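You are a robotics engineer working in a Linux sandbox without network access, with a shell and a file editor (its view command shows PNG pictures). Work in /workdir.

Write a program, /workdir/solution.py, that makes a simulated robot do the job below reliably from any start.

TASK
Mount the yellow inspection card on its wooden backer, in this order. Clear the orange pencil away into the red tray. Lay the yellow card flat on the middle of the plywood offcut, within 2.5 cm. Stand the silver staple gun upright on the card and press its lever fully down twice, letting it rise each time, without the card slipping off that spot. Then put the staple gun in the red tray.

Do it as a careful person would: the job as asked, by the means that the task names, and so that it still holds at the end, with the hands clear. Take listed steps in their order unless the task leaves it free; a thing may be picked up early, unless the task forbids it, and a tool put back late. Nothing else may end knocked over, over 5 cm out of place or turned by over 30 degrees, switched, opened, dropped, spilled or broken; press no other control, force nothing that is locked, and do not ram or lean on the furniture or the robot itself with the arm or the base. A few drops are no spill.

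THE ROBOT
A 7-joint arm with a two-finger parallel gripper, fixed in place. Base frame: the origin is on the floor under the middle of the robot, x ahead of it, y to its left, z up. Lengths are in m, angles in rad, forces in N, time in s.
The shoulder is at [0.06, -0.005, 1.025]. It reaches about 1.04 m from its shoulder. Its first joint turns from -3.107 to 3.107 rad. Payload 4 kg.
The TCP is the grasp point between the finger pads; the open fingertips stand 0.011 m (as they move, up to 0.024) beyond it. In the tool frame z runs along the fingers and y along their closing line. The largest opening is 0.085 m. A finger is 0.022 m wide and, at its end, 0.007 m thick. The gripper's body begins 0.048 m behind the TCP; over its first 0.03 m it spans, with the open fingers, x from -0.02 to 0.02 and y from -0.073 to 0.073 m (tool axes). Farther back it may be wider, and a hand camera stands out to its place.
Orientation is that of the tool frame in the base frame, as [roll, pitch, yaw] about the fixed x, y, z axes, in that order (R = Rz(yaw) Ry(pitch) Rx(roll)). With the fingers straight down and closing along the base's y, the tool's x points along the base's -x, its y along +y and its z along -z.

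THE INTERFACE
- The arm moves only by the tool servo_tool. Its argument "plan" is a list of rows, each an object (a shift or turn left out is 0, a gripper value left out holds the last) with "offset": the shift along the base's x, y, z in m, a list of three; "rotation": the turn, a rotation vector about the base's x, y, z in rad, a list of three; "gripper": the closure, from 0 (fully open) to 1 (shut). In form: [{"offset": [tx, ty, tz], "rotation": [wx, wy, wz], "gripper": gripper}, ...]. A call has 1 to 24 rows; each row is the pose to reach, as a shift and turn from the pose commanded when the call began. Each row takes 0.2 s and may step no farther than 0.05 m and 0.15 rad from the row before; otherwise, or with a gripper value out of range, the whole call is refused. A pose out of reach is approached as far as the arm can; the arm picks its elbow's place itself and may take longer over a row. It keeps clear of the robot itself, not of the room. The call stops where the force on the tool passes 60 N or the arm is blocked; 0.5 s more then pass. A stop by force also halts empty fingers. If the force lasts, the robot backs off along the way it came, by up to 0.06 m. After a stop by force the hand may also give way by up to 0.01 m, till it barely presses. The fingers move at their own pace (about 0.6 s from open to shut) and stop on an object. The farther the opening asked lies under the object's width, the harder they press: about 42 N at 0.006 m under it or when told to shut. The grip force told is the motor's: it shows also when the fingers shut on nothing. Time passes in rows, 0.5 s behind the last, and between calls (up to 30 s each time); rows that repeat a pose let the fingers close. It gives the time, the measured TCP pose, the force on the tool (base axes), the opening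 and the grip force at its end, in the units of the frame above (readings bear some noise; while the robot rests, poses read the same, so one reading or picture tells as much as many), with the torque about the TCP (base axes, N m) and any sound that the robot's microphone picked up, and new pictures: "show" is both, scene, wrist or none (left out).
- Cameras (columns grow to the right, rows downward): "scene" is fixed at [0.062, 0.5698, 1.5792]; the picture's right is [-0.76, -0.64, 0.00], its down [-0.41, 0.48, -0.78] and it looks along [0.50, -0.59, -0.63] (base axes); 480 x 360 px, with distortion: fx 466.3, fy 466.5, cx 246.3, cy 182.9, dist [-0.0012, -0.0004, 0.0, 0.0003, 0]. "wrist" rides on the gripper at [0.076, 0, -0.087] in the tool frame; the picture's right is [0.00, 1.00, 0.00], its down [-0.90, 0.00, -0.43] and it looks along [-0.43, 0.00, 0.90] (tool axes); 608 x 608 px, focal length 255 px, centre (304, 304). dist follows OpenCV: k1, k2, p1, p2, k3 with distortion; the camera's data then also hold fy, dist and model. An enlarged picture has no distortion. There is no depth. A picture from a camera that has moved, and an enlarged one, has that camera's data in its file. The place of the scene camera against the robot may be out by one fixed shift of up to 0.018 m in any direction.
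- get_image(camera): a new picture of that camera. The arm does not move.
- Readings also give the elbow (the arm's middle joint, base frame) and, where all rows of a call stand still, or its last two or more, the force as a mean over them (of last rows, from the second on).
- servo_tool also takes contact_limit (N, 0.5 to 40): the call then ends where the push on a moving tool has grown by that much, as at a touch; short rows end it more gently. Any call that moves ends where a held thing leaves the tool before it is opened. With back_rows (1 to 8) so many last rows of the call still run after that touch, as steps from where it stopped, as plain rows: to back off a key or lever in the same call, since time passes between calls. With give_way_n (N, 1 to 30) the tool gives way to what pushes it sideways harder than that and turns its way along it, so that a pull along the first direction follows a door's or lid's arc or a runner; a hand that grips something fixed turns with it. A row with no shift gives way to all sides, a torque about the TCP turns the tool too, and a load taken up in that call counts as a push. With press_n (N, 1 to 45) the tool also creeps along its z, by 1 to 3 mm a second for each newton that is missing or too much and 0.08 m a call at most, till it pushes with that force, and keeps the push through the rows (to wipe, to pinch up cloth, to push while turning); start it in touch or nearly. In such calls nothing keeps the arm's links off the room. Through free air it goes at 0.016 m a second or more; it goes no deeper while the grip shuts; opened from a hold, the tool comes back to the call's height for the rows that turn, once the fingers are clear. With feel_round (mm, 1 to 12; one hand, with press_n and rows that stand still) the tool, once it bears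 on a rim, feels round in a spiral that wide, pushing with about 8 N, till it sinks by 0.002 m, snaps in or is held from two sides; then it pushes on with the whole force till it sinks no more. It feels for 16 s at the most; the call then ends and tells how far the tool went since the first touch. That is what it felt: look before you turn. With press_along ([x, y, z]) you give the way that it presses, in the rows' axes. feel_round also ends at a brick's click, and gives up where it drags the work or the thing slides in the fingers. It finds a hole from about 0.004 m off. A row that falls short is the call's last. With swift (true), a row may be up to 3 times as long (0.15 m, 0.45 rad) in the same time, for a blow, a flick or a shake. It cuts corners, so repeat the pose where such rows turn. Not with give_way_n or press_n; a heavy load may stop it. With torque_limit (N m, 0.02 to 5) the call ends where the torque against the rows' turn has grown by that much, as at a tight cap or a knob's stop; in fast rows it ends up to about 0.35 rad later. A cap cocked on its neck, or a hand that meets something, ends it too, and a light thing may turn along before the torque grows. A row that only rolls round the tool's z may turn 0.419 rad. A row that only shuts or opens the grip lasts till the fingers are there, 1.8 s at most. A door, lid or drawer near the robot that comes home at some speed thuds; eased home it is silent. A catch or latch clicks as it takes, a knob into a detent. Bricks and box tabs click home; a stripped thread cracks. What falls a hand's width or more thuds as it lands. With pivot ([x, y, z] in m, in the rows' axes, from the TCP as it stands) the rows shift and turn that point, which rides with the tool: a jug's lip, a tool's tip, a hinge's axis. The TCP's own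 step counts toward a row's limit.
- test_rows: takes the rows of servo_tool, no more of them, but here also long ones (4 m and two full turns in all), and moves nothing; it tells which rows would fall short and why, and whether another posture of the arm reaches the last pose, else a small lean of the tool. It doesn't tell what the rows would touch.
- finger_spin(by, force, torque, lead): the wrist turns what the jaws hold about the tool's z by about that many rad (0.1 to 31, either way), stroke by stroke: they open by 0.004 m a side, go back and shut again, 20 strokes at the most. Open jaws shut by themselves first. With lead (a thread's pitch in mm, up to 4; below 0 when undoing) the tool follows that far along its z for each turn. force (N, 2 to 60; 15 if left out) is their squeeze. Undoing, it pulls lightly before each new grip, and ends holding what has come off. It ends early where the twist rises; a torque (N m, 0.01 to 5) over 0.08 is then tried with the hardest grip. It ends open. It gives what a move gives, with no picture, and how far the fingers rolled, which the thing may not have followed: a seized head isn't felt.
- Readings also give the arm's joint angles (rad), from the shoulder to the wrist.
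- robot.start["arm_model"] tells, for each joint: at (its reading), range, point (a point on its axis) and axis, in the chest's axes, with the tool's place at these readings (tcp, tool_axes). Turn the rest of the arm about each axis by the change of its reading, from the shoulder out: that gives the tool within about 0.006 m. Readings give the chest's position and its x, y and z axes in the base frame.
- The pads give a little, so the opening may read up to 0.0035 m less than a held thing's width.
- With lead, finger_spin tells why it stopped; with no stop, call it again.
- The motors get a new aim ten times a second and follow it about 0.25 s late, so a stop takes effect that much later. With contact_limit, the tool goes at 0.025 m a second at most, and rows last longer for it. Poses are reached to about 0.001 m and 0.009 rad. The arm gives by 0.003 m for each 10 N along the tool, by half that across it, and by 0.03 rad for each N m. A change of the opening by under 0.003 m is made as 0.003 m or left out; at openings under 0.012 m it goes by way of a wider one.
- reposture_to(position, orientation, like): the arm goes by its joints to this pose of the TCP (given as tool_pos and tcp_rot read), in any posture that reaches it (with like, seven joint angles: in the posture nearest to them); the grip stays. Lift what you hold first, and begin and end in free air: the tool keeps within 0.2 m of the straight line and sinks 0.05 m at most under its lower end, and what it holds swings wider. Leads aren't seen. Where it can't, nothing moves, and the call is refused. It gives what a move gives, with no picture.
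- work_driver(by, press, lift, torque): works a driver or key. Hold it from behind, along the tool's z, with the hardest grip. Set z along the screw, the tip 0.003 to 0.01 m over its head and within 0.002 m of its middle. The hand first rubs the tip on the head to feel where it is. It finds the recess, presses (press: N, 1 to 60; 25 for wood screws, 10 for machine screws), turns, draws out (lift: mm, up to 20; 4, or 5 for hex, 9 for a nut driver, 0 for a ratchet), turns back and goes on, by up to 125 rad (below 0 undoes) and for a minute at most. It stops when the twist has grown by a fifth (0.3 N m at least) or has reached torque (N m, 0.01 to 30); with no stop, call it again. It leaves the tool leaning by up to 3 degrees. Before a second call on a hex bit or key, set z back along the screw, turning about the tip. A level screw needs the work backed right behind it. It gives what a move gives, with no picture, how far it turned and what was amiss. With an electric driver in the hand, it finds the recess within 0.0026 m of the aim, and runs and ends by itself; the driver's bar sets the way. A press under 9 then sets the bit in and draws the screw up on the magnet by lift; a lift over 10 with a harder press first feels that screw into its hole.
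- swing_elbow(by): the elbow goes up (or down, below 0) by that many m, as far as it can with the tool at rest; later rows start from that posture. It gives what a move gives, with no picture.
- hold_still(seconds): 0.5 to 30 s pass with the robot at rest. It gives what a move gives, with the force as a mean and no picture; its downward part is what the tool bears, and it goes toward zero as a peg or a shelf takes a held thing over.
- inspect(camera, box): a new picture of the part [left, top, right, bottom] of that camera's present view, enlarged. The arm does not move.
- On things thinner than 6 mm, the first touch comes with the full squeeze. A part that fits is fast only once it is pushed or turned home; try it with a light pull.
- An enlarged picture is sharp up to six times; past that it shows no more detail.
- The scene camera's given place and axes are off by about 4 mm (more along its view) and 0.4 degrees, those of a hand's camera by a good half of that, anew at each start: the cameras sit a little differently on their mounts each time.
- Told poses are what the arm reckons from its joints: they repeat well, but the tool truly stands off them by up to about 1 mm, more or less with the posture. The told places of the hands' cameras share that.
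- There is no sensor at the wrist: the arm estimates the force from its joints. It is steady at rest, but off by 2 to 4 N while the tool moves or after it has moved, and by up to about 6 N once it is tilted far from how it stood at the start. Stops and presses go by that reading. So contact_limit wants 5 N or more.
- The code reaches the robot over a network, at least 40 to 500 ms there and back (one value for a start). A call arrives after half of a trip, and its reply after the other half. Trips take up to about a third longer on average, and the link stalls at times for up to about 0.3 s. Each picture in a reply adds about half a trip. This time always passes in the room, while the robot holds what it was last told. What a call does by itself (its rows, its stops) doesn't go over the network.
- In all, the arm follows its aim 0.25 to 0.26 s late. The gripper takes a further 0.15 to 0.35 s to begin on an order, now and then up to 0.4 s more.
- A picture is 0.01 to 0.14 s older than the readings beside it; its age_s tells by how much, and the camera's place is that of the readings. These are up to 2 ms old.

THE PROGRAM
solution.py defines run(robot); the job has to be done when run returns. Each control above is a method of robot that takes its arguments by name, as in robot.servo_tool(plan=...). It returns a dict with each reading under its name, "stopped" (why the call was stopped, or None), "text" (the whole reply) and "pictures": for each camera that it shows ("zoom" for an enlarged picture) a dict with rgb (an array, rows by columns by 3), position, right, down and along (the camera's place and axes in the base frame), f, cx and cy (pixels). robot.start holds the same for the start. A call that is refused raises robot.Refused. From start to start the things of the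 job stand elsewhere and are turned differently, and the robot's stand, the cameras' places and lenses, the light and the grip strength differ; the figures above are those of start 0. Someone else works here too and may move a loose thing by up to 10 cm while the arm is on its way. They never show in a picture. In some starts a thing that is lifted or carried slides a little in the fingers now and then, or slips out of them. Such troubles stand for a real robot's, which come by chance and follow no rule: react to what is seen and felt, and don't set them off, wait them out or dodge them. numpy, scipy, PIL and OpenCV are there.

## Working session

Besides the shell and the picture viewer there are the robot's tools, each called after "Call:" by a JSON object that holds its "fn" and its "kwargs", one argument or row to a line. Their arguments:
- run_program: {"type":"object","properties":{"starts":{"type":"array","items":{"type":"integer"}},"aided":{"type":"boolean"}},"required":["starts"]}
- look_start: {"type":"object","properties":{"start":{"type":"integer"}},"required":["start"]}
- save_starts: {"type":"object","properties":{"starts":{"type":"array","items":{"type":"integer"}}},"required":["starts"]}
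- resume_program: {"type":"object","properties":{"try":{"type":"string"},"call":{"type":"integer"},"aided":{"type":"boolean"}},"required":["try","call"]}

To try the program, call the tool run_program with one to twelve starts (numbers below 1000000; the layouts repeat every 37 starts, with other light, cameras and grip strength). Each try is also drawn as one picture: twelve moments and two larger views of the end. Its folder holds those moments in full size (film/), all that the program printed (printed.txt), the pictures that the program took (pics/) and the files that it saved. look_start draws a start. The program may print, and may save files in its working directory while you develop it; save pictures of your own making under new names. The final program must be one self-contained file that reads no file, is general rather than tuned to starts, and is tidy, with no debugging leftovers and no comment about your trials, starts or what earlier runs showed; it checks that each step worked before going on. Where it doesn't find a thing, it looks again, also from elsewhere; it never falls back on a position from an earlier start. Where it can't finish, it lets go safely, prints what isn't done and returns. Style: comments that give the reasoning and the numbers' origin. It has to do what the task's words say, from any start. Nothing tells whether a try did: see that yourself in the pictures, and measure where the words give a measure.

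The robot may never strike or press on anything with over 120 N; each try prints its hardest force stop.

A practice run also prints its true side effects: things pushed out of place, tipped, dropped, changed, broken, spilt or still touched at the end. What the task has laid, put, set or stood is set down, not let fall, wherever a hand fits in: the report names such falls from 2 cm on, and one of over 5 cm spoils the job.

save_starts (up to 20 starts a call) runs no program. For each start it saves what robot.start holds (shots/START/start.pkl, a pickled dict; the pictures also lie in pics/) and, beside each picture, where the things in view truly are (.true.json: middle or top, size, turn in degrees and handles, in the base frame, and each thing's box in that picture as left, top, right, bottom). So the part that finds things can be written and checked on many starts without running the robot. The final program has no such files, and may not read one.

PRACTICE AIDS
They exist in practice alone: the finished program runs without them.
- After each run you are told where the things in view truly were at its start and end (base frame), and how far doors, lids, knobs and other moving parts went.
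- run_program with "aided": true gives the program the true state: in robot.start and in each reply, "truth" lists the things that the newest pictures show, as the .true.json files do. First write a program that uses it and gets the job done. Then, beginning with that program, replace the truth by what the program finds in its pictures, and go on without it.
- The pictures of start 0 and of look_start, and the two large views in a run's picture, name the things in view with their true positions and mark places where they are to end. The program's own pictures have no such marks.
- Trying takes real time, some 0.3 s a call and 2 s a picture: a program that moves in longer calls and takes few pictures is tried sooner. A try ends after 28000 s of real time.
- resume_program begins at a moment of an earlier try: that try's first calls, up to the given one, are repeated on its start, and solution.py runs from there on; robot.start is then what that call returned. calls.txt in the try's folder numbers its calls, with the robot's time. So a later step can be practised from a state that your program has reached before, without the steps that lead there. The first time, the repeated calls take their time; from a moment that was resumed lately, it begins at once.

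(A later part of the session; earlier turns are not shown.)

```bash
cd /workdir && sed -n 1,340p src/e_job.py
```

```text
# ------------------------------------------------------------------ the job

Option = namedtuple("Option", "cost gap poses extra", defaults=[None])


# A grip on the card: its Place turned to head away from the held side, half its size
# that way, how far the fingertips reach in, and the tool's pose.
Hold = namedtuple("Hold", "facing half depth grip")


class Setback(Exception):
    """One attempt went wrong; the step looks again and starts over."""


LEAST_GAP = -0.012    # the outlines of hand and clutter err on the large side by this much


def ranked(options, what):
    """The usable options, the cheapest first."""
    usable = [option for option in options if option.gap > LEAST_GAP]
    if not usable:
        raise Setback(f"no room to {what}")
    return sorted(usable, key=lambda option: option.cost)


def carried(pose, old, new):
    """The tool pose that has a thing at new, if this pose holds it at old."""
    return Pose(new.to_base(old.to_local(pose.p)), about(UP, new.yaw - old.yaw) @ pose.R)


def in_hand(pose, points):
    return (points - pose.p) @ pose.R


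def with_load(opening, load):
    return np.vstack([hand_balls(opening), np.c_[load, np.zeros(len(load))]])


class Job:
    TRIES = 6

    def __init__(self, robot):
        self.arm = Arm(robot)
        self.room = Room()
        self.planner = Planner(self.arm, self.room)
        self.eyes = Eyes(robot, self.room, self.arm.shoulder)
        self.things = self.room.things
        self.held = None      # (name, pose at which it was taken, its points in the tool's axes)
        self.presses = 0

    # -------------------------------------------------------------- moving and looking

    def go(self, poses, step=0.025):
        if not self.arm.follow(poses, step):
            raise Setback(f"the arm was stopped ({self.arm.stopped})")

    def reach(self, options, load=None, skip=()):
        """Go to the first pose of the best option that a free route leads to."""
        arm = self.arm
        blocked = []
        for option in options:
            goal = option.poses[0]
            if np.linalg.norm(goal.p - arm.pose.p) < 0.001 and arm.pose.angle_to(goal) < 0.01:
                return option
            posture = arm.posture(goal)
            if len(blocked) < 5 and all(np.abs(posture - q).max() > 0.4 for q in blocked):
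                rating, poses = self.planner.route(goal, arm.opening, load, skip)
                if rating.gap > LEAST_GAP:
                    self.go(poses)
                    return option
                blocked.append(posture)
        raise Setback("no free way")

    def travel(self, goal, load=None, skip=()):
        self.reach([Option(0, 0, [goal])], load, skip)

    def open_jaws(self):
        """Open jaws hide the least of the picture."""
        if not self.held and self.arm.opening < OPEN - 0.003:
            self.arm.grip(OPEN)

    def look(self, *names):
        """Whether these things are seen near their known places."""
        self.open_jaws()
        return self.eyes.look(*names)

    def hover_over(self, name, plan):
        """Go to the start of an option of plan(place) and see that the thing is still there."""
        for _ in range(4):
            before = self.things[name]
            self.reach(plan(before))
            if not self.look(name):
                self.locate(name)
            elif flat_distance(before, self.things[name]) < 0.012 \
                    and abs(wrapped(before.yaw - self.things[name].yaw)) < 0.15:
                return self.reach(plan(self.things[name]))
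        raise Setback(f"the {name} does not stay put")

    def viewpoints(self, target, rays):
        """Free poses that put the camera at one of target + rays, the earlier the better.

        The fingers point about at the target, which then shows well above them.
        """
        balls, gauge = hand_balls(OPEN), self.room.gauge()
        outward = self.arm.bearing(target)
        options = []
        for rank, ray in enumerate(rays):
            tip = np.cross(UP, ray)
            aim = about(tip / (np.linalg.norm(tip) + 1e-9), np.arctan2(np.linalg.norm(tip), ray[2]))
            for side in np.arange(12) * np.pi / 6:
                R = aim @ about(UP, outward + side) @ downward(0, -0.1)
                pose = Pose(target + ray - R @ CAMERA, R)
                cost, gap = self.planner.rate([pose], balls, gauge)
                options.append(Option(cost + 2 * self.planner.effort(pose) + 0.08 * rank, gap, [pose]))
        return ranked(options, "look")

    def locate(self, *names):
        """Look at things from close above the first; search for any that is not there."""
        for attempt in range(3):
            before = self.things[names[0]]
            distance = {"tray": 0.40, "gun": 0.36}.get(names[0], 0.30)
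            inward = -heading(self.arm.bearing(before.point))
            rays = [scale * distance * (np.cos(slant) * UP + np.sin(slant) * inward)
                    for slant in (0.0, 0.3, 0.6) for scale in (1, 0.85, 1.2)]
            self.reach(self.viewpoints(before.point, rays))
            if self.look(*names):
                if flat_distance(before, self.things[names[0]]) < 0.05:
                    return self.things[names[0]]
            else:
                self.survey()
        raise Setback(f"the {' or '.join(names)} cannot be seen")

    def survey(self):
        """Look over the bench from high places near the robot, then from its front."""
        arm, room = self.arm, self.room
        self.open_jaws()
        views = []
        for azimuth in sorted((-0.6, 0.0, 0.6), key=lambda a: a * -np.sign(arm.pose.p[1])):
            pose = Pose(arm.shoulder + 0.37 * heading(azimuth) + 0.25 * UP, downward(azimuth, -0.5))
            if room.edge is None:
                arm.reposture(pose)
            else:
                self.travel(pose)
            views.append(self.eyes.snap())
        self.eyes.search(views)
        for along in (0.36, 0.25):
            target = room.edge.to_base([-0.25, room.end - np.sign(room.end) * 0.45, 0.10])
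            rays = [room.edge.to_base([0.03, room.end - np.sign(room.end) * (along - back), height]) - target
                    for back in (0, 0.03, 0.06, 0.1) for height in (0.36, 0.31)]
            self.reach(self.viewpoints(target, rays))
            views.append(self.eyes.snap())

    def put_back(self):
        """Return what is held to where it was taken, or else set it down right here."""
        arm = self.arm
        name, grip, load = self.held
        try:
            self.travel(grip.raised(0.025), load, (name, "tray's inside"))
            self.set_down(grip)
        except Setback:
            arm.servo([[0, 0, 0]])
            lowest = (arm.pose.p + load @ arm.pose.R.T)[:, 2].min()
            if arm.opening > 0.0015:
                arm.feel(arm.pose.raised(self.room.top - lowest - 0.01), 0.004)

    def back_off(self):
        """After a setback: set down what is held, let go, and draw the fingers clear."""
        arm = self.arm
        arm.servo([[0, 0, 0]])
        if self.held and arm.opening > 0.0015:
            self.put_back()
        self.held = None
        arm.grip(min(OPEN, arm.opening + 0.03))
        if arm.pose.p[2] < self.room.top + 0.19:
            back = arm.pose.moved(-0.05 * arm.pose.R[:, 2])
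            arm.follow([back, back.raised(0.04)], 0.015)

    def repeat(self, done, attempt, what):
        """Attempt a step till it is seen to be done."""
        for count in range(self.TRIES + 1):
            try:
                if done():
                    return
                if count < self.TRIES:
                    attempt()
            except Setback as setback:
                print(f"{what}: {setback}; looking again")
                self.back_off()
        raise GiveUp(what)

    def plan_set_down(self, level, load, rise):
        """Poses above and at a spot. A load that must tilt to get there touches sooner."""
        down = self.arm.reaching(level)
        sooner = (load @ level.R[2]).min() - (load @ down.R[2]).min()
        return [self.arm.reaching(down.raised(sooner + rise)), down.raised(sooner)], sooner

    def set_down(self, pose, load_gap=0.012):
        """Lower what is held till it is felt to rest, at pose or near it."""
        self.go([pose.raised(load_gap)], 0.012)
        if not self.arm.feel(pose.raised(-0.012)):
            raise Setback("nothing was felt underneath")

    # -------------------------------------------------------------- the pencil

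    def in_tray(self, name, size):
        """Whether the thing lies on the tray's floor, both ends inside its walls."""
        place, tray = self.things[name], self.things["tray"]
        ends = tray.to_local(place.to_base([[-size[0] / 2, 0, 0], [size[0] / 2, 0, 0]]))
        return bool((np.abs(ends[:, :2]) < np.array(TRAY[:2]) / 2).all())

    def pencil_cleared(self):
        self.locate("pencil")
        return self.in_tray("pencil", PENCIL)

    def plan_pencil_grip(self, pencil):
        """Across the pencil, near its middle. The hand leans if the tray is far away."""
        gauge = self.room.gauge(("pencil", "plywood", "card", "bench"))
        options = []
        for lean, turn in grid([0, 0.3, 0.55], [0, np.pi]):
            for way in (1, -1) if lean else (1,):
                R = about(heading(pencil.yaw + np.pi / 2), way * lean) @ downward(pencil.yaw + turn)
                grip = Pose(pencil.to_base([-0.008, 0, 0]) - lowest_tip(R, 0.045), R)
                poses = [self.arm.reaching(grip.raised(0.11)), grip]
                cost, gap = self.planner.rate(poses, hand_balls(0.045), gauge)
                with suppress(Setback):
                    cost += self.plan_pencil_drop(grip, pencil)[0].cost
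                    options.append(Option(cost + self.planner.effort(poses[0]) + lean, gap, poses))
        return ranked(options, "move the pencil")

    def plan_pencil_drop(self, grip, pencil):
        """Along one long wall of the tray, which leaves the middle to the gun."""
        tray = self.things["tray"]
        gauge = self.room.gauge(("pencil", "bench", "tray's inside"))
        load = in_hand(grip, pencil.to_base(outline(PENCIL)))
        options = []
        for along, across, turn in grid([0, -0.015, 0.015], [-0.038, 0.038, -0.03, 0.03], [0, np.pi]):
            spot = tray.shifted(along, across, TRAY_FLOOR[2], turn)
            poses, sooner = self.plan_set_down(carried(grip, pencil, spot), load, TRAY[2] + 0.025)
            cost, gap = self.planner.rate(poses, with_load(0.022, load), gauge)
            nearer = flat_distance(tray, self.arm.shoulder) - flat_distance(spot, self.arm.shoulder)
            cost += self.planner.effort(poses[1]) + 10 * (0.04 - abs(across)) + 50 * sooner + 12 * nearer
            options.append(Option(cost, gap, poses))
        return ranked(options, "put the pencil in the tray")

    def move_pencil(self):
        arm = self.arm
        self.locate("tray")
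        hover, grip = self.hover_over("pencil", self.plan_pencil_grip).poses
        pencil = self.things["pencil"]
        # The fingertips find what the pencil lies on, then leave room for the
        # 2.5 mm that they stretch while shutting.
        arm.follow([hover], opening=0.045)
        self.go([grip.raised(0.02)])
        if not arm.feel(grip.raised(-0.012)) or arm.pose.p[2] > grip.p[2] + 0.006:
            raise Setback("the fingers did not come down beside the pencil")
        self.eyes.felt("pencil", (arm.pose.p + lowest_tip(grip.R, 0.045))[2])
        pencil = self.things["pencil"]
        arm.servo([0.0035 * UP])
        arm.grip(0.0)
        grip = arm.pose
        self.go([grip.raised(0.025)], 0.01)
        self.check_grip(0.008, 0.02)
        load = in_hand(grip, pencil.to_base(outline(PENCIL)))
        self.held = "pencil", grip, load
        for _ in range(3):
            tray = self.things["tray"]
            self.reach(self.plan_pencil_drop(grip, pencil), load, ("pencil",))
            self.check_grip(0.008, 0.02)
            self.look("tray")
            if flat_distance(tray, self.things["tray"]) < 0.01:
                break
        hover, down = self.reach(self.plan_pencil_drop(grip, pencil), load, ("pencil",)).poses
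        self.set_down(down)
        arm.servo([0.001 * UP])
        arm.grip(0.022)
        self.held = None
        self.things["pencil"] = self.placed(grip, pencil)
        self.go([hover])

    def check_grip(self, least, most):
        if not least < self.arm.opening < most:
            raise Setback(f"the jaws are {self.arm.opening * 1000:.0f} mm apart: nothing is held")

    def placed(self, grip, old):
        """Where a thing is now that was at old when it was taken with the pose grip."""
        now = self.arm.pose
        turn = Rotation.from_matrix(now.R @ grip.R.T).as_rotvec()[2]
        return Place(*(now.p + about(UP, turn) @ (old.point - grip.p)), old.yaw + turn)

    # -------------------------------------------------------------- the card

    EDGE_MARGIN = 0.017   # the card's middle stays this far behind the edge, so it can't tip

    def card_offset(self):
        return flat_distance(self.things["card"], self.things["plywood"])

    def card_on_plywood(self):
        card, plywood = self.things["card"], self.things["plywood"]
        along, across, _ = np.abs(plywood.to_local(card.point))
        return along < PLYWOOD[0] / 2 and across < PLYWOOD[1] / 2

    def card_laid(self):
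        self.locate("card")
        if self.card_offset() < 0.2:
            self.locate("plywood", "card")
        return self.card_offset() < 0.008

    def plan_card_grip(self, card):
        """Level fingers round the middle of a side that stands out over the bench's edge.

        The arm only reaches there with the hand at a slant to the edge.
        """
        room = self.room
        gauge = room.gauge(("card", "bench"))
        options = []
        for quarter in range(4):
            facing, half = card.shifted(turn=quarter * np.pi / 2), CARD[quarter % 2] / 2
            middle = facing.to_base([-half, 0, CARD[2] / 2])
            for slant in np.radians([0, 15, 30, 38, 45, 52, 58, -15, -30, -38, -45, -52, -58]):
                direction = room.edge.yaw + np.pi + slant
                skew = abs(wrapped(direction - facing.yaw))
                if skew > np.radians(60):
                    continue
                # The 22 mm wide tips stop 5 mm short of the bench, and the card stays
                # out of the knuckles, which are 48 mm back and 25 mm to either side.
                free = (-room.inside_edge(middle) - 0.005 - 0.011 * abs(np.sin(slant))) / np.cos(slant)
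                depth = min(free, 0.025, 0.048 - 0.025 * np.tan(skew))
                if depth < 0.01:
                    continue
                ahead = heading(direction)
                for roll in (-1, 1):
                    # 2 mm high: better to lift the card than to bend it over the edge.
                    grip = Pose(middle + (depth - fingertip(0)) * ahead + 0.002 * UP,
                                sideways(direction, roll))
                    before = grip.moved(-0.035 * ahead + 0.035 * heading(room.edge.yaw))
                    poses = [before.raised(0.05), before, grip.moved(-0.035 * ahead), grip]
                    cost, gap = self.planner.rate(poses, hand_balls(0.03, fingers=False), gauge)
                    cost += 40 * max(0.022 - depth, 0) + 0.3 * skew
                    options.append(Option(cost, gap - 0.014, poses, Hold(facing, half, depth, grip)))
        return ranked(options, "take the card")
```

```bash
cd /workdir && sed -n 340,680p src/e_job.py
```

```text
        return ranked(options, "take the card")

    def plan_card_spot(self, card):
        """Where on the edge the card can be slid to and best be taken from."""
        room = self.room
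        gauge = room.gauge(("card", "bench"))
        out = (room.inside_edge(card.point) - self.EDGE_MARGIN) * heading(room.edge.yaw)
        options = []
        for shift in (0, -0.02, 0.02, -0.05, 0.05, -0.09, 0.09, -0.14, 0.14):
            slide = out + shift * heading(room.edge.yaw + np.pi / 2)
            spot = Place(*(card.point + slide), card.yaw)
            swept = card.to_base(outline(CARD)) + np.linspace(0.2, 1, 6)[:, None, None] * slide
            try:
                cost = self.plan_card_grip(spot)[0].cost + self.plan_drag(card, spot)[0].cost
            except Setback:
                continue
            gap = gauge(swept + 0.004 * UP).min()
            options.append(Option(cost + 4 * abs(shift) + 60 * max(0.012 - gap, 0), gap, [], spot))
        return ranked(options, "slide the card to the edge")[0].extra

    def plan_drag(self, card, goal):
        """Shut fingertips on the card, on a part that stays supported, and the way to go."""
        room = self.room
        gauge = room.gauge(("card", "plywood", "bench"))
        slide = (goal.point - card.point) * [1, 1, 0]
        on_plywood = card.z > room.top + PLYWOOD[2] / 2
        options = []
        for along, across in grid([0, -0.03, 0.03], [0, -0.015, 0.015, -0.03, 0.03]):
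            point = card.to_base([along, across, CARD[2]])
            if on_plywood:
                local = np.abs(self.things["plywood"].to_local([point, point + slide]))[:, :2]
                support = (np.array(PLYWOOD[:2]) / 2 - local).min()
            else:
                support = room.inside_edge(np.array([point, point + slide])).min()
            if support < 0.012:
                continue
            # Far out, the hand only reaches down if its wrist leans back towards the robot.
            outward = self.arm.bearing(point)
            for side, lean in grid(np.arange(4) * np.pi / 2, [0, 0.3, 0.55]):
                R = about(heading(outward - np.pi / 2), lean) @ downward(outward + side)
                press = Pose(point - lowest_tip(R, 0), R)
                poses = [press.raised(0.09), press, press.moved(slide), press.moved(slide + 0.09 * UP)]
                cost, gap = self.planner.rate(poses, hand_balls(0), gauge)
                cost += (self.planner.effort(press) + 3 * np.hypot(along, across) + lean
                         + 20 * max(0.025 - support, 0))
                options.append(Option(cost, gap, poses))
        return ranked(options, "slide the card")

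    def drag_card(self, goal_for):
        """Press on the card and slide it to goal_for(card); then look where it got."""
        arm = self.arm
        hover, press, end, above = self.hover_over(
            "card", lambda card: self.plan_drag(card, goal_for(card))).poses
        arm.follow([hover], opening=0.0)
        self.go([press.raised(0.015)])
        if not arm.feel(press.raised(-0.012)) or arm.pose.p[2] > press.p[2] + 0.007:
            raise Setback("the fingers did not come down on the card")
        self.eyes.felt("card", (arm.pose.p + lowest_tip(arm.pose.R, 0))[2] - CARD[2])
        # The rubber tips grip better than wood does, so 6 N on the card is enough.
        press_down = dict(press_n=6, press_along=[0, 0, -1])
        arm.servo(np.zeros((3, 3)), **press_down)
        slide = (end.p - arm.pose.p) * [1, 1, 0]
        count = int(np.clip(np.linalg.norm(slide) / 0.005, 1, 21))
        arm.servo([slide * min(i / count, 1) for i in range(1, count + 3)], **press_down)
        card = self.things["card"]
        self.things["card"] = Place(*(card.point + (arm.pose.p - press.p) * [1, 1, 0]), card.yaw)
        arm.servo([0.004 * i * UP for i in range(1, 6)])
        self.go([above])

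    def plan_card_lay(self, hold):
        """Rest the card's far side on the plywood, lower its near side, slip out from under it.

        The knuckles keep the hand from coming down level, so the card is hinged on its
        far side. Once the jaws are open its near side rides on the lower pad, which at
        48 degrees is steep enough to slide out from under it rather than drag it along.
        """
        plywood = self.things["plywood"]
        gauge = self.room.gauge(("card", "plywood"))
        jaws, low = 0.03, -np.sign(hold.grip.R[2, 1])
        balls = hand_balls(jaws, fingers=False)
        contact = np.array([0, low * jaws / 2, fingertip(jaws) - hold.depth])
        tip = grid([-0.011, 0.011], [low * (jaws / 2 + 0.007)], [fingertip(jaws)])
        options = []
        for turn, tilt in np.radians(grid(np.arange(0, 360, 7.5), [22, 28, 35, 43, 52])):
            # The middle of the hinge stays 20 mm inside the plywood, or the card would roll.
            across = hold.half * np.sin(turn)
            shift = np.sign(across) * np.clip(abs(across) - 0.02, 0, abs(across) / 2)
            flat = plywood.shifted(0, -shift, PLYWOOD[2], turn)
            level = carried(hold.grip.raised(-0.002), hold.facing, flat)
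            hinge, axis = flat.to_base([hold.half, 0, 0]), heading(flat.yaw + np.pi / 2)
            R = about(axis, tilt)
            touch = Pose(hinge + 0.001 * UP + R @ (level.p - hinge), R @ level.R)
            joint_travel = np.abs(self.arm.posture(touch) - self.arm.posture(hold.grip))
            if joint_travel[4] > 1.6:    # the wrist would have to flip over on the way
                continue
            steep = about(axis, max(np.radians(48), tilt + 0.15)) @ level.R
            height = 0.002 + ((contact - tip) @ steep.T)[:, 2].max()
            side = flat.to_base([hold.half - np.sqrt(4 * hold.half ** 2 - height ** 2), 0, height])
            lowered = Pose(side - steep @ contact, steep)
            out = lowered.moved(-0.035 * heading(flat.yaw))
            poses = [touch.raised(0.025), touch, lowered, out, out.raised(0.05)]
            cost, gap = self.planner.rate(poses, balls, gauge)
            skew = abs(wrapped(turn + (hold.half < CARD[0] / 2) * np.pi / 2, np.pi))
            options.append(Option(cost + 1.5 * skew + 2 * tilt + 0.3 * joint_travel.max(), gap, poses, flat))
        return ranked(options, "lay the card")

    def plan_card_carry(self, card):
        """The grips at the edge, rated also by how well they let the card be laid."""
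        options = []
        for option in self.plan_card_grip(card)[:8]:
            with suppress(Setback):
                options.append(option._replace(cost=option.cost + self.plan_card_lay(option.extra)[0].cost))
        return ranked(options, "carry the card")

    def move_card(self):
        arm, room = self.arm, self.room
        if self.card_on_plywood():
            self.drag_card(lambda card: self.things["plywood"])
            return
        self.locate("plywood")
        self.locate("card")
        spot = self.plan_card_spot(self.things["card"])
        for _ in range(4):
            self.eyes.measure_edge()
            card = self.things["card"]
            if abs(room.inside_edge(card.point) - self.EDGE_MARGIN) < 0.004 \
                    and flat_distance(card, spot) < 0.015:
                break
            self.drag_card(self.plan_card_spot)
            self.locate("card")
            spot = self.plan_card_spot(self.things["card"])
        card = self.things["card"]
        _, _, poses, hold = self.reach(self.plan_card_carry(card))
        arm.grip(0.03)
        self.go(poses[1:3])
        if arm.feel(hold.grip, 0.004):
            raise Setback("the fingers met something at the edge")
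        self.go([hold.grip])
        arm.grip(0.0)
        self.check_grip(0.0015, 0.006)
        load = in_hand(hold.grip.raised(-0.002), card.to_base(outline(CARD)))
        self.held = "card", hold.grip, load
        self.go([hold.grip.raised(0.03)], 0.01)
        _, _, poses, flat = self.reach(self.plan_card_lay(hold), load, ("card",))
        self.go([poses[1]], 0.006)
        arm.grip(0.03)
        self.held = None
        self.go([poses[2]], 0.004)
        self.go([poses[3]], 0.005)
        self.go([poses[4]])
        self.things["card"] = flat.shifted(turn=card.yaw - hold.facing.yaw)

    # -------------------------------------------------------------- the staple gun

    GUN_SETBACK = 0.018   # the gun stands this far back, which brings its nose onto the card

    @staticmethod
    def gun_grip(gun, lean, side):
        R = about(heading(gun.yaw + np.pi / 2), lean) @ downward(gun.yaw + side)
        return Pose(gun.to_base([0.01, 0, 0.075]) - 0.013 * R[:, 2], R)

    def gun_entries(self, gun, lean, side):
        """Ways in to a grip on the gun's top bar, astride the lever, over its middle.

        The lever slopes down to the nose, so the hand may lean and come from that side.
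        """
        grip, nose = self.gun_grip(gun, lean, side), heading(gun.yaw)
        return [[grip.raised(0.095), grip],
                [grip.moved(0.045 * nose + 0.085 * UP), grip],
                [grip.moved(0.10 * nose + 0.07 * UP), grip.moved(0.03 * nose + 0.005 * UP), grip]]

    def rate_entry(self, gun, lean, side, skip):
        gauge = self.room.gauge(("gun", "bench", "card", "plywood") + skip)
        options = []
        for i, poses in enumerate(self.gun_entries(gun, lean, side)):
            poses = [self.arm.reaching(pose) for pose in poses]
            cost, gap = self.planner.rate(poses, hand_balls(0.07), gauge)
            tilt = poses[-1].angle_to(self.gun_grip(gun, lean, side))
            options.append(Option(cost + 0.1 * i + 10 * tilt, gap if tilt < 0.21 else -1, poses))
        return min(options, key=lambda option: option.cost)

    def spots_on_card(self):
        """Along the plywood, either way round, so that the whole sole is backed."""
        card, plywood = self.things["card"], self.things["plywood"]
        for turn in (0, np.pi):
            middle = Place(card.x, card.y, plywood.z + PLYWOOD[2] + CARD[2], plywood.yaw + turn)
            yield 0.0, middle.shifted(-self.GUN_SETBACK)

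    def spots_in_tray(self):
        """Upright along the tray, beside the pencil."""
        tray = self.things["tray"]
        pencil = self.things["pencil"].to_base(outline(PENCIL, 0.02))
        for along, across, turn in grid([0, -0.012, 0.012], np.linspace(-0.04, 0.04, 9), [0, np.pi]):
            spot = tray.shifted(along, across, TRAY_FLOOR[2], turn)
            gap = np.abs(spot.to_local(pencil)[:, 1]).min() - 0.025
            yield 100 * max(0.018 - gap, 0) + 12 * abs(along) + 4 * abs(across), spot

    def plan_gun_drop(self, lean, side, spots, rise):
        gauge = self.room.gauge(("gun", "bench", "card", "plywood", "pencil", "tray's inside"))
        options = []
        for cost, spot in sorted(spots(), key=lambda item: item[0])[:24]:
            leave = self.rate_entry(spot, lean, side, ("tray's inside",))
            level = self.gun_grip(spot, lean, side)
            load = in_hand(level, spot.to_base(GUN_POINTS))
            poses, _ = self.plan_set_down(level, load, rise)
            lower = self.planner.rate(poses, with_load(0.035, load), gauge)
            options.append(Option(cost + leave.cost + lower.cost, min(leave.gap, lower.gap),
                                  poses + leave.poses[-2::-1], spot))
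        return options

    def plan_gun_grip(self, gun, spots, rise):
        """The grip that suits both where the gun stands and where it has to go."""
        options = []
        for lean, side in grid([0.0, 0.1, 0.25, 0.4, 0.55], [0, np.pi]):
            take = self.rate_entry(gun, lean, side, ("tray's inside",))
            for drop in self.plan_gun_drop(lean, side, spots, rise):
                turn = np.abs(self.arm.posture(take.poses[-1]) - self.arm.posture(drop.poses[1]))[6]
                cost = take.cost + drop.cost + 0.25 * turn + self.planner.effort(take.poses[0])
                options.append(Option(cost + 0.5 * abs(lean - 0.2), min(take.gap, drop.gap),
                                      take.poses, (lean, side)))
        return ranked(options, "move the staple gun")

    def move_gun(self, target, spots, rise):
        """Take the gun to one of spots(), which depend on the place of the thing target."""
        arm = self.arm
        option = self.hover_over("gun", lambda gun: self.plan_gun_grip(gun, spots, rise))
        gun = self.things["gun"]
        arm.follow(option.poses[:1], opening=0.07)
        for pose in option.poses[1:]:
            if arm.feel(pose, 0.005):
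                raise Setback("the fingers met something on the way to the gun")
        arm.grip(0.0)
        self.check_grip(0.02, 0.05)
        grip = arm.pose
        load = in_hand(grip, gun.to_base(GUN_POINTS))
        self.held = "gun", grip, load
        self.go([grip.raised(0.02)], 0.006)

        def carry():
            drops = [drop._replace(cost=drop.cost + 5 * self.planner.effort(drop.poses[0]))
                     for drop in self.plan_gun_drop(*option.extra, spots, rise)]
            return self.reach(ranked(drops, "set the gun down"), load, ("gun",))
        for _ in range(3):
            before = self.things[target]
            carry()
            self.check_grip(0.02, 0.05)
            self.look(target)
            if flat_distance(before, self.things[target]) < 0.01:
                break
        drop = carry()
        self.set_down(drop.poses[1])
        arm.grip(0.07)
        self.held = None
        self.things["gun"] = drop.extra
        self.go(drop.poses[2:], 0.015)

    def gun_on_card(self):
        self.locate("gun")
        gun, card, plywood = (self.things[name] for name in ("gun", "card", "plywood"))
        along, across, _ = gun.to_local(card.point)
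        return (abs(along - self.GUN_SETBACK) < 0.012 and abs(across) < 0.015
                and abs(wrapped(gun.yaw - plywood.yaw, np.pi)) < 0.2)

    def plan_press(self, gun):
        """Shut fingertips on the lever, 35 mm behind the gun's middle.

        Farther back the push would fall behind the card and lift the nose.
        """
        gauge = self.room.gauge(("gun",))
        top = np.interp(-0.035 - 0.011, *np.transpose([LEVER_REAR, LEVER_FRONT]))
        options = []
        for side in (0, np.pi):
            touch = Pose(gun.to_base([-0.035, 0, top + fingertip(0)]), downward(gun.yaw + side))
            poses = [touch.raised(0.04), touch, touch.raised(-0.035)]
            cost, gap = self.planner.rate(poses, hand_balls(0), gauge)
            options.append(Option(cost + self.planner.effort(touch) + 0.1 * side, gap, poses))
        return ranked(options, "press the lever")

    def press_lever(self):
        """Push the lever to its stop and let it up again."""
        arm = self.arm
        hover, touch, _ = self.hover_over("gun", self.plan_press).poses
        gun = self.things["gun"]
        arm.follow([hover], opening=0.0)
        self.go([touch.raised(0.012)])
        if not arm.feel(touch.raised(-0.012)):
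            raise Setback("the lever is not up where it was seen")
        first = arm.pose.p[2]
        # The fingers follow the lever's arc, 4 mm backwards over its 33 mm stroke.
        # The arm gives way under the load, so it takes more than 33 mm of rows.
        stroke = -UP - 0.07 * heading(gun.yaw)
        arm.servo([0.005 * i * stroke for i in range(1, 7)])
        for _ in range(12):
            height, push = arm.pose.p[2], arm.force[2]
            arm.servo([0.002 * stroke, 0.004 * stroke])
            at_stop = height - arm.pose.p[2] < 0.0007 and arm.force[2] > push + 2
            if at_stop or arm.stopped or arm.force[2] > 48:
                break
        depth = first - arm.pose.p[2]
        arm.servo([0.008 * i * -stroke for i in range(1, 11)])
        self.go([hover])
        if not at_stop or depth < 0.028:
            raise Setback("the lever did not reach its stop")
        self.presses += 1

    def staple(self):
        if self.gun_on_card():
            self.press_lever()
        else:
            self.move_gun("card", self.spots_on_card, 0.02)

    def gun_put_away(self):
        self.locate("gun")
        return self.in_tray("gun", GUN)

    def put_gun_away(self):
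        self.locate("tray", "pencil")
        self.move_gun("tray", self.spots_in_tray, TRAY[2] + 0.015)

    def run(self):
        self.survey()
        self.repeat(self.pencil_cleared, self.move_pencil, "putting the pencil in the tray")
        self.repeat(self.card_laid, self.move_card, "laying the card on the plywood")
        self.repeat(lambda: self.presses >= 2, self.staple, "stapling the card")
        self.repeat(self.gun_put_away, self.put_gun_away, "putting the staple gun in the tray")


def run(robot):
    job = Job(robot)
    try:
        job.run()
    except GiveUp as reason:
        print(f"Not done: {reason}, nor what follows it.")
    else:
        print("Done.")
```

```bash
cd /workdir && cat dev/hooks.py dev/truth_eyes.py dev/data.py dev/fake.py dev/t_search.py
```

```text
# ---- dev hooks
_init=Job.__init__
def _i(self,robot):
    global JOB; JOB=self; _init(self,robot)
Job.__init__=_i
_route=Planner.route
def _r(self,goal,*a,**k):
    t=time.process_time(); r=_route(self,goal,*a,**k); log('route',goal.p,'cost',float(r[0].cost),'gap',float(r[0].gap),'n',len(r[1]),'cpu',round(time.process_time()-t,1)); return r
Planner.route=_r
_read=Arm.read
def _rd(self,reply):
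    _read(self,reply); self.clock=reply['clock']
    ex=[l for l in reply['text'].split('\n') if l.startswith(('heard','out of reach'))]
    if reply['stopped'] or ex: log('t',reply['clock'],self.pose.p,'F',self.force,'w',self.opening,(reply['stopped'] or '')[:70],ex)
Arm.read=_rd
_rep=Arm.reposture
def _rp(self,pose):
    q=self.joints; r=_rep(self,pose); log('reposture',r,np.round(q,2),'->',np.round(self.joints,2)); return r
Arm.reposture=_rp
_re=Arm.raise_elbow
def _rel(self):
    w=self.postures(self.pose.p[None],self.pose.R[None])[1][0]; e=self.elbow; p=self.pose.p; t=self.clock; _re(self)
    if self.clock!=t: log('elbow off',float(np.linalg.norm(w-e)),'->',float(np.linalg.norm(w-self.elbow)),'tcp moved',float(np.linalg.norm(p-self.pose.p)),'dt',round(self.clock-t,1),np.round(self.joints,2))
Arm.raise_elbow=_rel
_print=print
def print(*a,**k):
    _print(*a,**k)
    if not k: log('PRINT',*a)
CAMERA = np.array([0.076, 0.0, -0.087])
import pickle, time
NAMES={'pencil':'carpenter pencil','card':'inspection placard','plywood':'plywood offcut','tray':'punch list tray','gun':'staple gun'}
def log(*a):
    with open('log.txt','a') as f: print(*[np.round(x,4) if isinstance(x,(float,np.ndarray)) else x for x in a],file=f)
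def true_place(t):
    c=t.get('centre',t.get('top')); z=t['foot_top_z'][0] if 'foot_top_z' in t else c[2]-0.004
    return Place(c[0],c[1],z,np.radians(t['yaw']))
class Eyes:
    def __init__(s,robot,room,sh):
        s.robot,s.room,s.n,s.truth=robot,room,0,{}
        s.take(robot.start)
    def take(s,r):
        s.now={}
        for t in r['truth']:
            for k,v in NAMES.items():
                if t['name']==v: s.truth[k]=s.now[k]=t
    def snap(s,tag=''):
        import sys
        r=s.robot.get_image(camera='wrist'); s.take(r); s.n+=1
        f=sys._getframe(1); chain=[]
        while f and f.f_code.co_name!='run': chain.append(f.f_code.co_name); f=f.f_back
        pickle.dump(dict(pic=r['pictures']['wrist'],truth=dict(s.truth),now=list(s.now),chain=chain,tag=tag,opening=JOB.arm.opening,pose=tuple(JOB.arm.pose),held=JOB.held and JOB.held[0],all=r['truth']),open(f'v{s.n:03d}.pkl','wb'))
        log('snap',s.n,'/'.join(chain[::-1][-3:]),tag,'w',JOB.arm.opening,{k:(s.now[k].get('centre'),s.now[k]['yaw'],s.now[k].get('tilt')) for k in (tag or ('card',)) if k in s.now})
    def forget(s): pass
    def felt(s,name,z): log('felt',name,z-s.room.things[name].z)
    def measure_edge(s): pass
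    def look(s,*names):
        s.snap(names)
        for k,t in s.now.items(): s.room.things[k]=true_place(t)
        return all(n in s.now for n in names)
    def search(s,views=None):
        room=s.room
        for k,t in s.truth.items(): room.things[k]=true_place(t)
        if room.edge is None:
            p=room.things['plywood']; yaw=p.yaw+np.radians(112); yaw=round(yaw/(np.pi/2))*np.pi/2
            o=Place(*(p.point-about(UP,yaw)@[0.42,-0.019,0.88]),yaw)
            room.top=0.88; room.edge=Place(*o.to_base([0.7,-0.2,0.88]),yaw-np.pi/2); room.end=-0.40
            corner=np.array([0,-0.8,0.87]); g=grid(np.arange(130),np.arange(160),np.arange(40))*0.01+corner; occ=np.zeros(len(g),bool)
            for x,y,a in ((0.748,0.07,80),(0.852,-0.012,110)):
                l=Place(*o.to_base([x,y,0.88]),yaw+np.radians(a)).to_local(g)
                occ|=(abs(l[:,0]-0.012)<0.06)&(abs(l[:,1])<0.04)&(l[:,2]<0.085)
                occ|=(abs(l[:,0]-0.007)<0.03)&(abs(l[:,1])<0.02)&(l[:,2]<0.2)
                occ|=(l[:,0]>-0.062)&(l[:,0]<0.09)&(np.hypot(l[:,1],l[:,2]-0.208)<0.035)
                occ|=(l[:,0]>0)&(l[:,0]<0.17)&(np.hypot(l[:,1],l[:,2]-0.208)<0.008)
            room.clutter=(corner,0.01,ndimage.distance_transform_edt(~occ.reshape(130,160,40))*0.01-0.004)
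import sys,json,pickle,glob,time,numpy as np
exec(''.join(open(f).read() for f in ['src/a_head.py']))
NAMES={'pencil':'carpenter pencil','card':'inspection placard','plywood':'plywood offcut','tray':'punch list tray','gun':'staple gun'}
def true_place(t):
    c=t.get('centre',t.get('top')); z=t['foot_top_z'][0] if 'foot_top_z' in t else c[2]-0.004
    return Place(c[0],c[1],z,np.radians(t['yaw']))
def layout_truth(s):
    T={}
    for c in ['wrist','scene']:
        for t in json.load(open(f'shots/{s%37}/pics/000_{c}.true.json'))['things']: T[t['name']]=t
    return {k:true_place(T[v]) for k,v in NAMES.items()}
def bench_frame(s):
    p=layout_truth(s)['plywood']; yaw=round((p.yaw+np.radians(112))/(np.pi/2))*np.pi/2
    return Place(*(p.point-about(UP,yaw)@[0.42,-0.019,0.88]),yaw)
def proj(pic,P):
    d=np.asarray(P)-pic['position']; z=d@pic['along']
    return np.c_[pic['cx']+pic['f']*(d@pic['right'])/z,pic['cy']+pic['f']*(d@pic['down'])/z]
def startpics():
    for s in range(37): yield s,pickle.load(open(f'shots/{s}/start.pkl','rb'))['pictures']['wrist'],layout_truth(s)
def runpics(pat='runs/0*_start*'):
    for r in sorted(glob.glob(pat)):
        for f in sorted(glob.glob(r+'/v0*.pkl')):
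            d=pickle.load(open(f,'rb'))
            if 'chain' in d: yield int(r.split('start')[1]),f,d

def load_eyes():
    exec(''.join(open(f).read() for f in ['src/b_arm.py','src/c_room.py','src/d_eyes.py']),globals())
def seen_place(k,p):
    return p.shifted(-0.0122) if k=='pencil' else p
def held_points(d):
    if not d.get('held') and d['opening']>0.08: return None
    k=d.get('held') or ('pencil' if d['opening']<0.02 else 'gun')
    if k not in d['truth']: return None
    p,R=d['pose']; t=d['truth'][k]; pl=true_place(t)
    if k=='gun': return pl.to_base(grid([-0.09,0.09],[-0.015,0.015],[0,0.11]))
    return pl.to_base(outline(PENCIL))
def err(k,a,b):
    l=b.to_local(a.point); per=2*np.pi if k=='gun' else np.pi
    return np.r_[l*1000,np.degrees(wrapped(a.yaw-b.yaw,per))]
SH=np.array([0.06,-0.005,1.025])
def surveys(pat='runs/0*_start*'):
    for r in sorted(glob.glob(pat)):
        ds=[pickle.load(open(f,'rb')) for f in sorted(glob.glob(r+'/v00[1-7].pkl'))]
        ds=[d for d in ds if 'survey' in d.get('chain',())]
        if ds: yield int(r.split('start')[1]),r,ds
def show_hull(room,s):
    corner,cell,field=room.clutter; o=bench_frame(s)
    xs,ys,zs=np.arange(0.25,1.15,0.0025),np.arange(0.45,-0.25,-0.0025),np.arange(0.89,1.25,0.01)
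    P=o.to_base(grid(ys,xs,zs)[:,[1,0,2]]); d=ndimage.map_coordinates(field,((P-corner)/cell).T,order=0,cval=1).reshape(len(ys),len(xs),-1)
    h=((d<0.001)*(zs-0.88)).max(-1); im=cv2.applyColorMap((h/0.36*255).astype(np.uint8),cv2.COLORMAP_TURBO); im[h==0]=230
    px=lambda p:np.int32(np.c_[(p[:,0]-0.25)/0.0025,(0.45-p[:,1])/0.0025])
    for k,pl in room.things.items():
        sz=dict(pencil=PENCIL,card=CARD,plywood=PLYWOOD,tray=TRAY,gun=GUN)[k]
        cv2.polylines(im,[cv2.convexHull(px(o.to_local(pl.to_base(outline(sz)))))],True,(0,0,0),1)
    for x,y,a in ((0.748,0.07,80),(0.852,-0.012,110)):
        cv2.polylines(im,[px(Place(x,y,0,np.radians(a)).to_base([[-.062,-.035,0],[.09,-.035,0],[.09,0,0],[.17,0,0],[.09,0,0],[.09,.035,0],[-.062,.035,0]]))],True,(255,0,255),1)
    cv2.putText(im,str(s),(3,15),0,0.5,(0,0,0),1); im[-1]=0; im[:,-1]=0
    return im
def montage(ims,cols,out='view/a.png'):
    ims=list(ims)
    while len(ims)%cols: ims.append(ims[0]*0)
    cv2.imwrite(out,np.vstack([np.hstack(ims[i:i+cols]) for i in range(0,len(ims),cols)]))
def allpics():
    """(label, start, picture, true places, held)"""
    for s in list(range(37))+list(range(1000,1060)):
        yield f's{s}',s,pickle.load(open(f'shots/{s}/start.pkl','rb'))['pictures']['wrist'],layout_truth(s),None
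    for s,f,d in runpics():
        if f.startswith('runs/00[1-6]') or f.startswith('runs/006'): continue
        T=layout_truth(s); T.update({k:true_place(t) for k,t in d['truth'].items()})
        yield f[5:].replace('start',''),s,d['pic'],T,held_points(d)
"""Kinematic stand-in for the robot: checks that the plans exist in every layout."""
import sys,json,pickle,time,numpy as np
src=''.join(open(f).read() for f in ['src/a_head.py','src/b_arm.py','src/c_room.py','dev/truth_eyes.py','src/e_job.py'])
exec(src)
def layout(s):
    d=pickle.load(open(f'shots/{s}/start.pkl','rb')); T={}
    for c in ['wrist','scene']:
        for t in json.load(open(f'shots/{s}/pics/000_{c}.true.json'))['things']: T[t['name']]=t
    d['truth']=list(T.values()); return d
class R: Refused=KeyError
def make(s):
    r=R(); r.start=layout(s); job=Job(r); job.eyes.search(); return job
def put(arm,pose): arm.pose=pose; arm.joints=arm.posture(pose)
class FakeArm(Arm):
    def raise_elbow(s): pass
    def reposture(s,pose): put(s,pose); return True
    def servo(s,shifts,rotations=None,opening=None,**o):
        s.stopped=None; sh=np.array(shifts[-1],float); R=s.pose.R if rotations is None else Rotation.from_rotvec(rotations[-1]).as_matrix()@s.pose.R
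        put(s,Pose(s.pose.p+sh,R))
        if opening is not None:
            s.opening=opening
            if opening==0: s.opening={'move_pencil':0.0139,'move_card':0.0029,'move_gun':0.0345}.get(sys._getframe(2).f_code.co_name,0)
        return True
    def feel(s,goal,step=0):
        if sys._getframe(1).f_code.co_name in('move_gun','move_card'): put(s,goal); return False
        put(s,goal.raised(0.012)); return True
class FakeEyes(Eyes):
    def snap(s,tag=''): pass
    def look(s,*n): return True
    def felt(s,*a): pass
class Job2(Job):
    def press_lever(s):
        s.hover_over('gun',s.plan_press); s.presses+=1
def whole(s,change=None):
    global Arm,Eyes,JOB
    Arm,Eyes=FakeArm,FakeEyes
    r=R(); r.start=layout(s); job=JOB=Job2(r); job.TRIES=3; low=[]
    if change: change(job)
    re=job.reach
    def reach(o,*a,**k):
        rt=job.planner.route; got=[]
        def route(*a): x=rt(*a); got.append(x[0].gap); return x
        job.planner.route=route
        try: x=re(o,*a,**k)
        finally: job.planner.route=rt
        f=sys._getframe(1); nm=f.f_code.co_name+'<'+f.f_back.f_code.co_name
        if got and min(got)<0.008: low.append(f'{nm} route {np.round(got,3)}')
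        if x.gap<0.006 and x.gap!=0 and 'card' not in nm[:9]: low.append(f'{nm} gap {x.gap:.3f}')
        return x
    job.reach=reach; t=time.time()
    try: job.run(); res='ok'
    except GiveUp as e: res='GIVEUP '+str(e)
    print(s,res,f'{time.time()-t:.0f}s',sorted(set(low)),flush=True)
exec(open('dev/data.py').read()); load_eyes()
np.set_printoptions(precision=1,suppress=True,linewidth=170)
ims=[]
for s,r,ds in surveys(sys.argv[1]):
    views=[View(d['pic']) for d in ds]; room=Room(); e=Eyes(None,room,SH); t=time.time()
    fits={}; st=e.settle
    def settle(n,v,f): fits[n]=f; return st(n,v,f)
    e.settle=settle
    found=e.search(views[:3]); T=layout_truth(s); o=bench_frame(s)
    print(r,'top',room.top and round((room.top-0.88)*1000,1),'missing',set(NAMES)-found,f'{time.time()-t:.1f}s', end=' ')
    if room.edge is not None: print('edge',(o.to_local(room.edge.point)[1]+0.2).round(4),np.degrees(wrapped(room.edge.yaw-o.yaw+np.pi/2)).round(2),'end',o.to_local(room.edge.to_base([0,room.end,0]))[0].round(3),end='')
    print('\n  ',*[f'{k} {err(k,f.place,seen_place(k,T[k]))} {f.share:.2f}' for k,f in fits.items()])
    if room.clutter:
        ims.append(show_hull(room,s))
        for fs in (r+'/v004.pkl',r+'/v00[67].pkl'):
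            for f in glob.glob(fs): e.clutter.carve(View(pickle.load(open(f,'rb'))['pic']))
            room.clutter=e.clutter.distances(); ims.append(show_hull(room,s))
montage([cv2.resize(i,None,fx=0.85,fy=0.85,interpolation=cv2.INTER_AREA) for i in ims],6)
```

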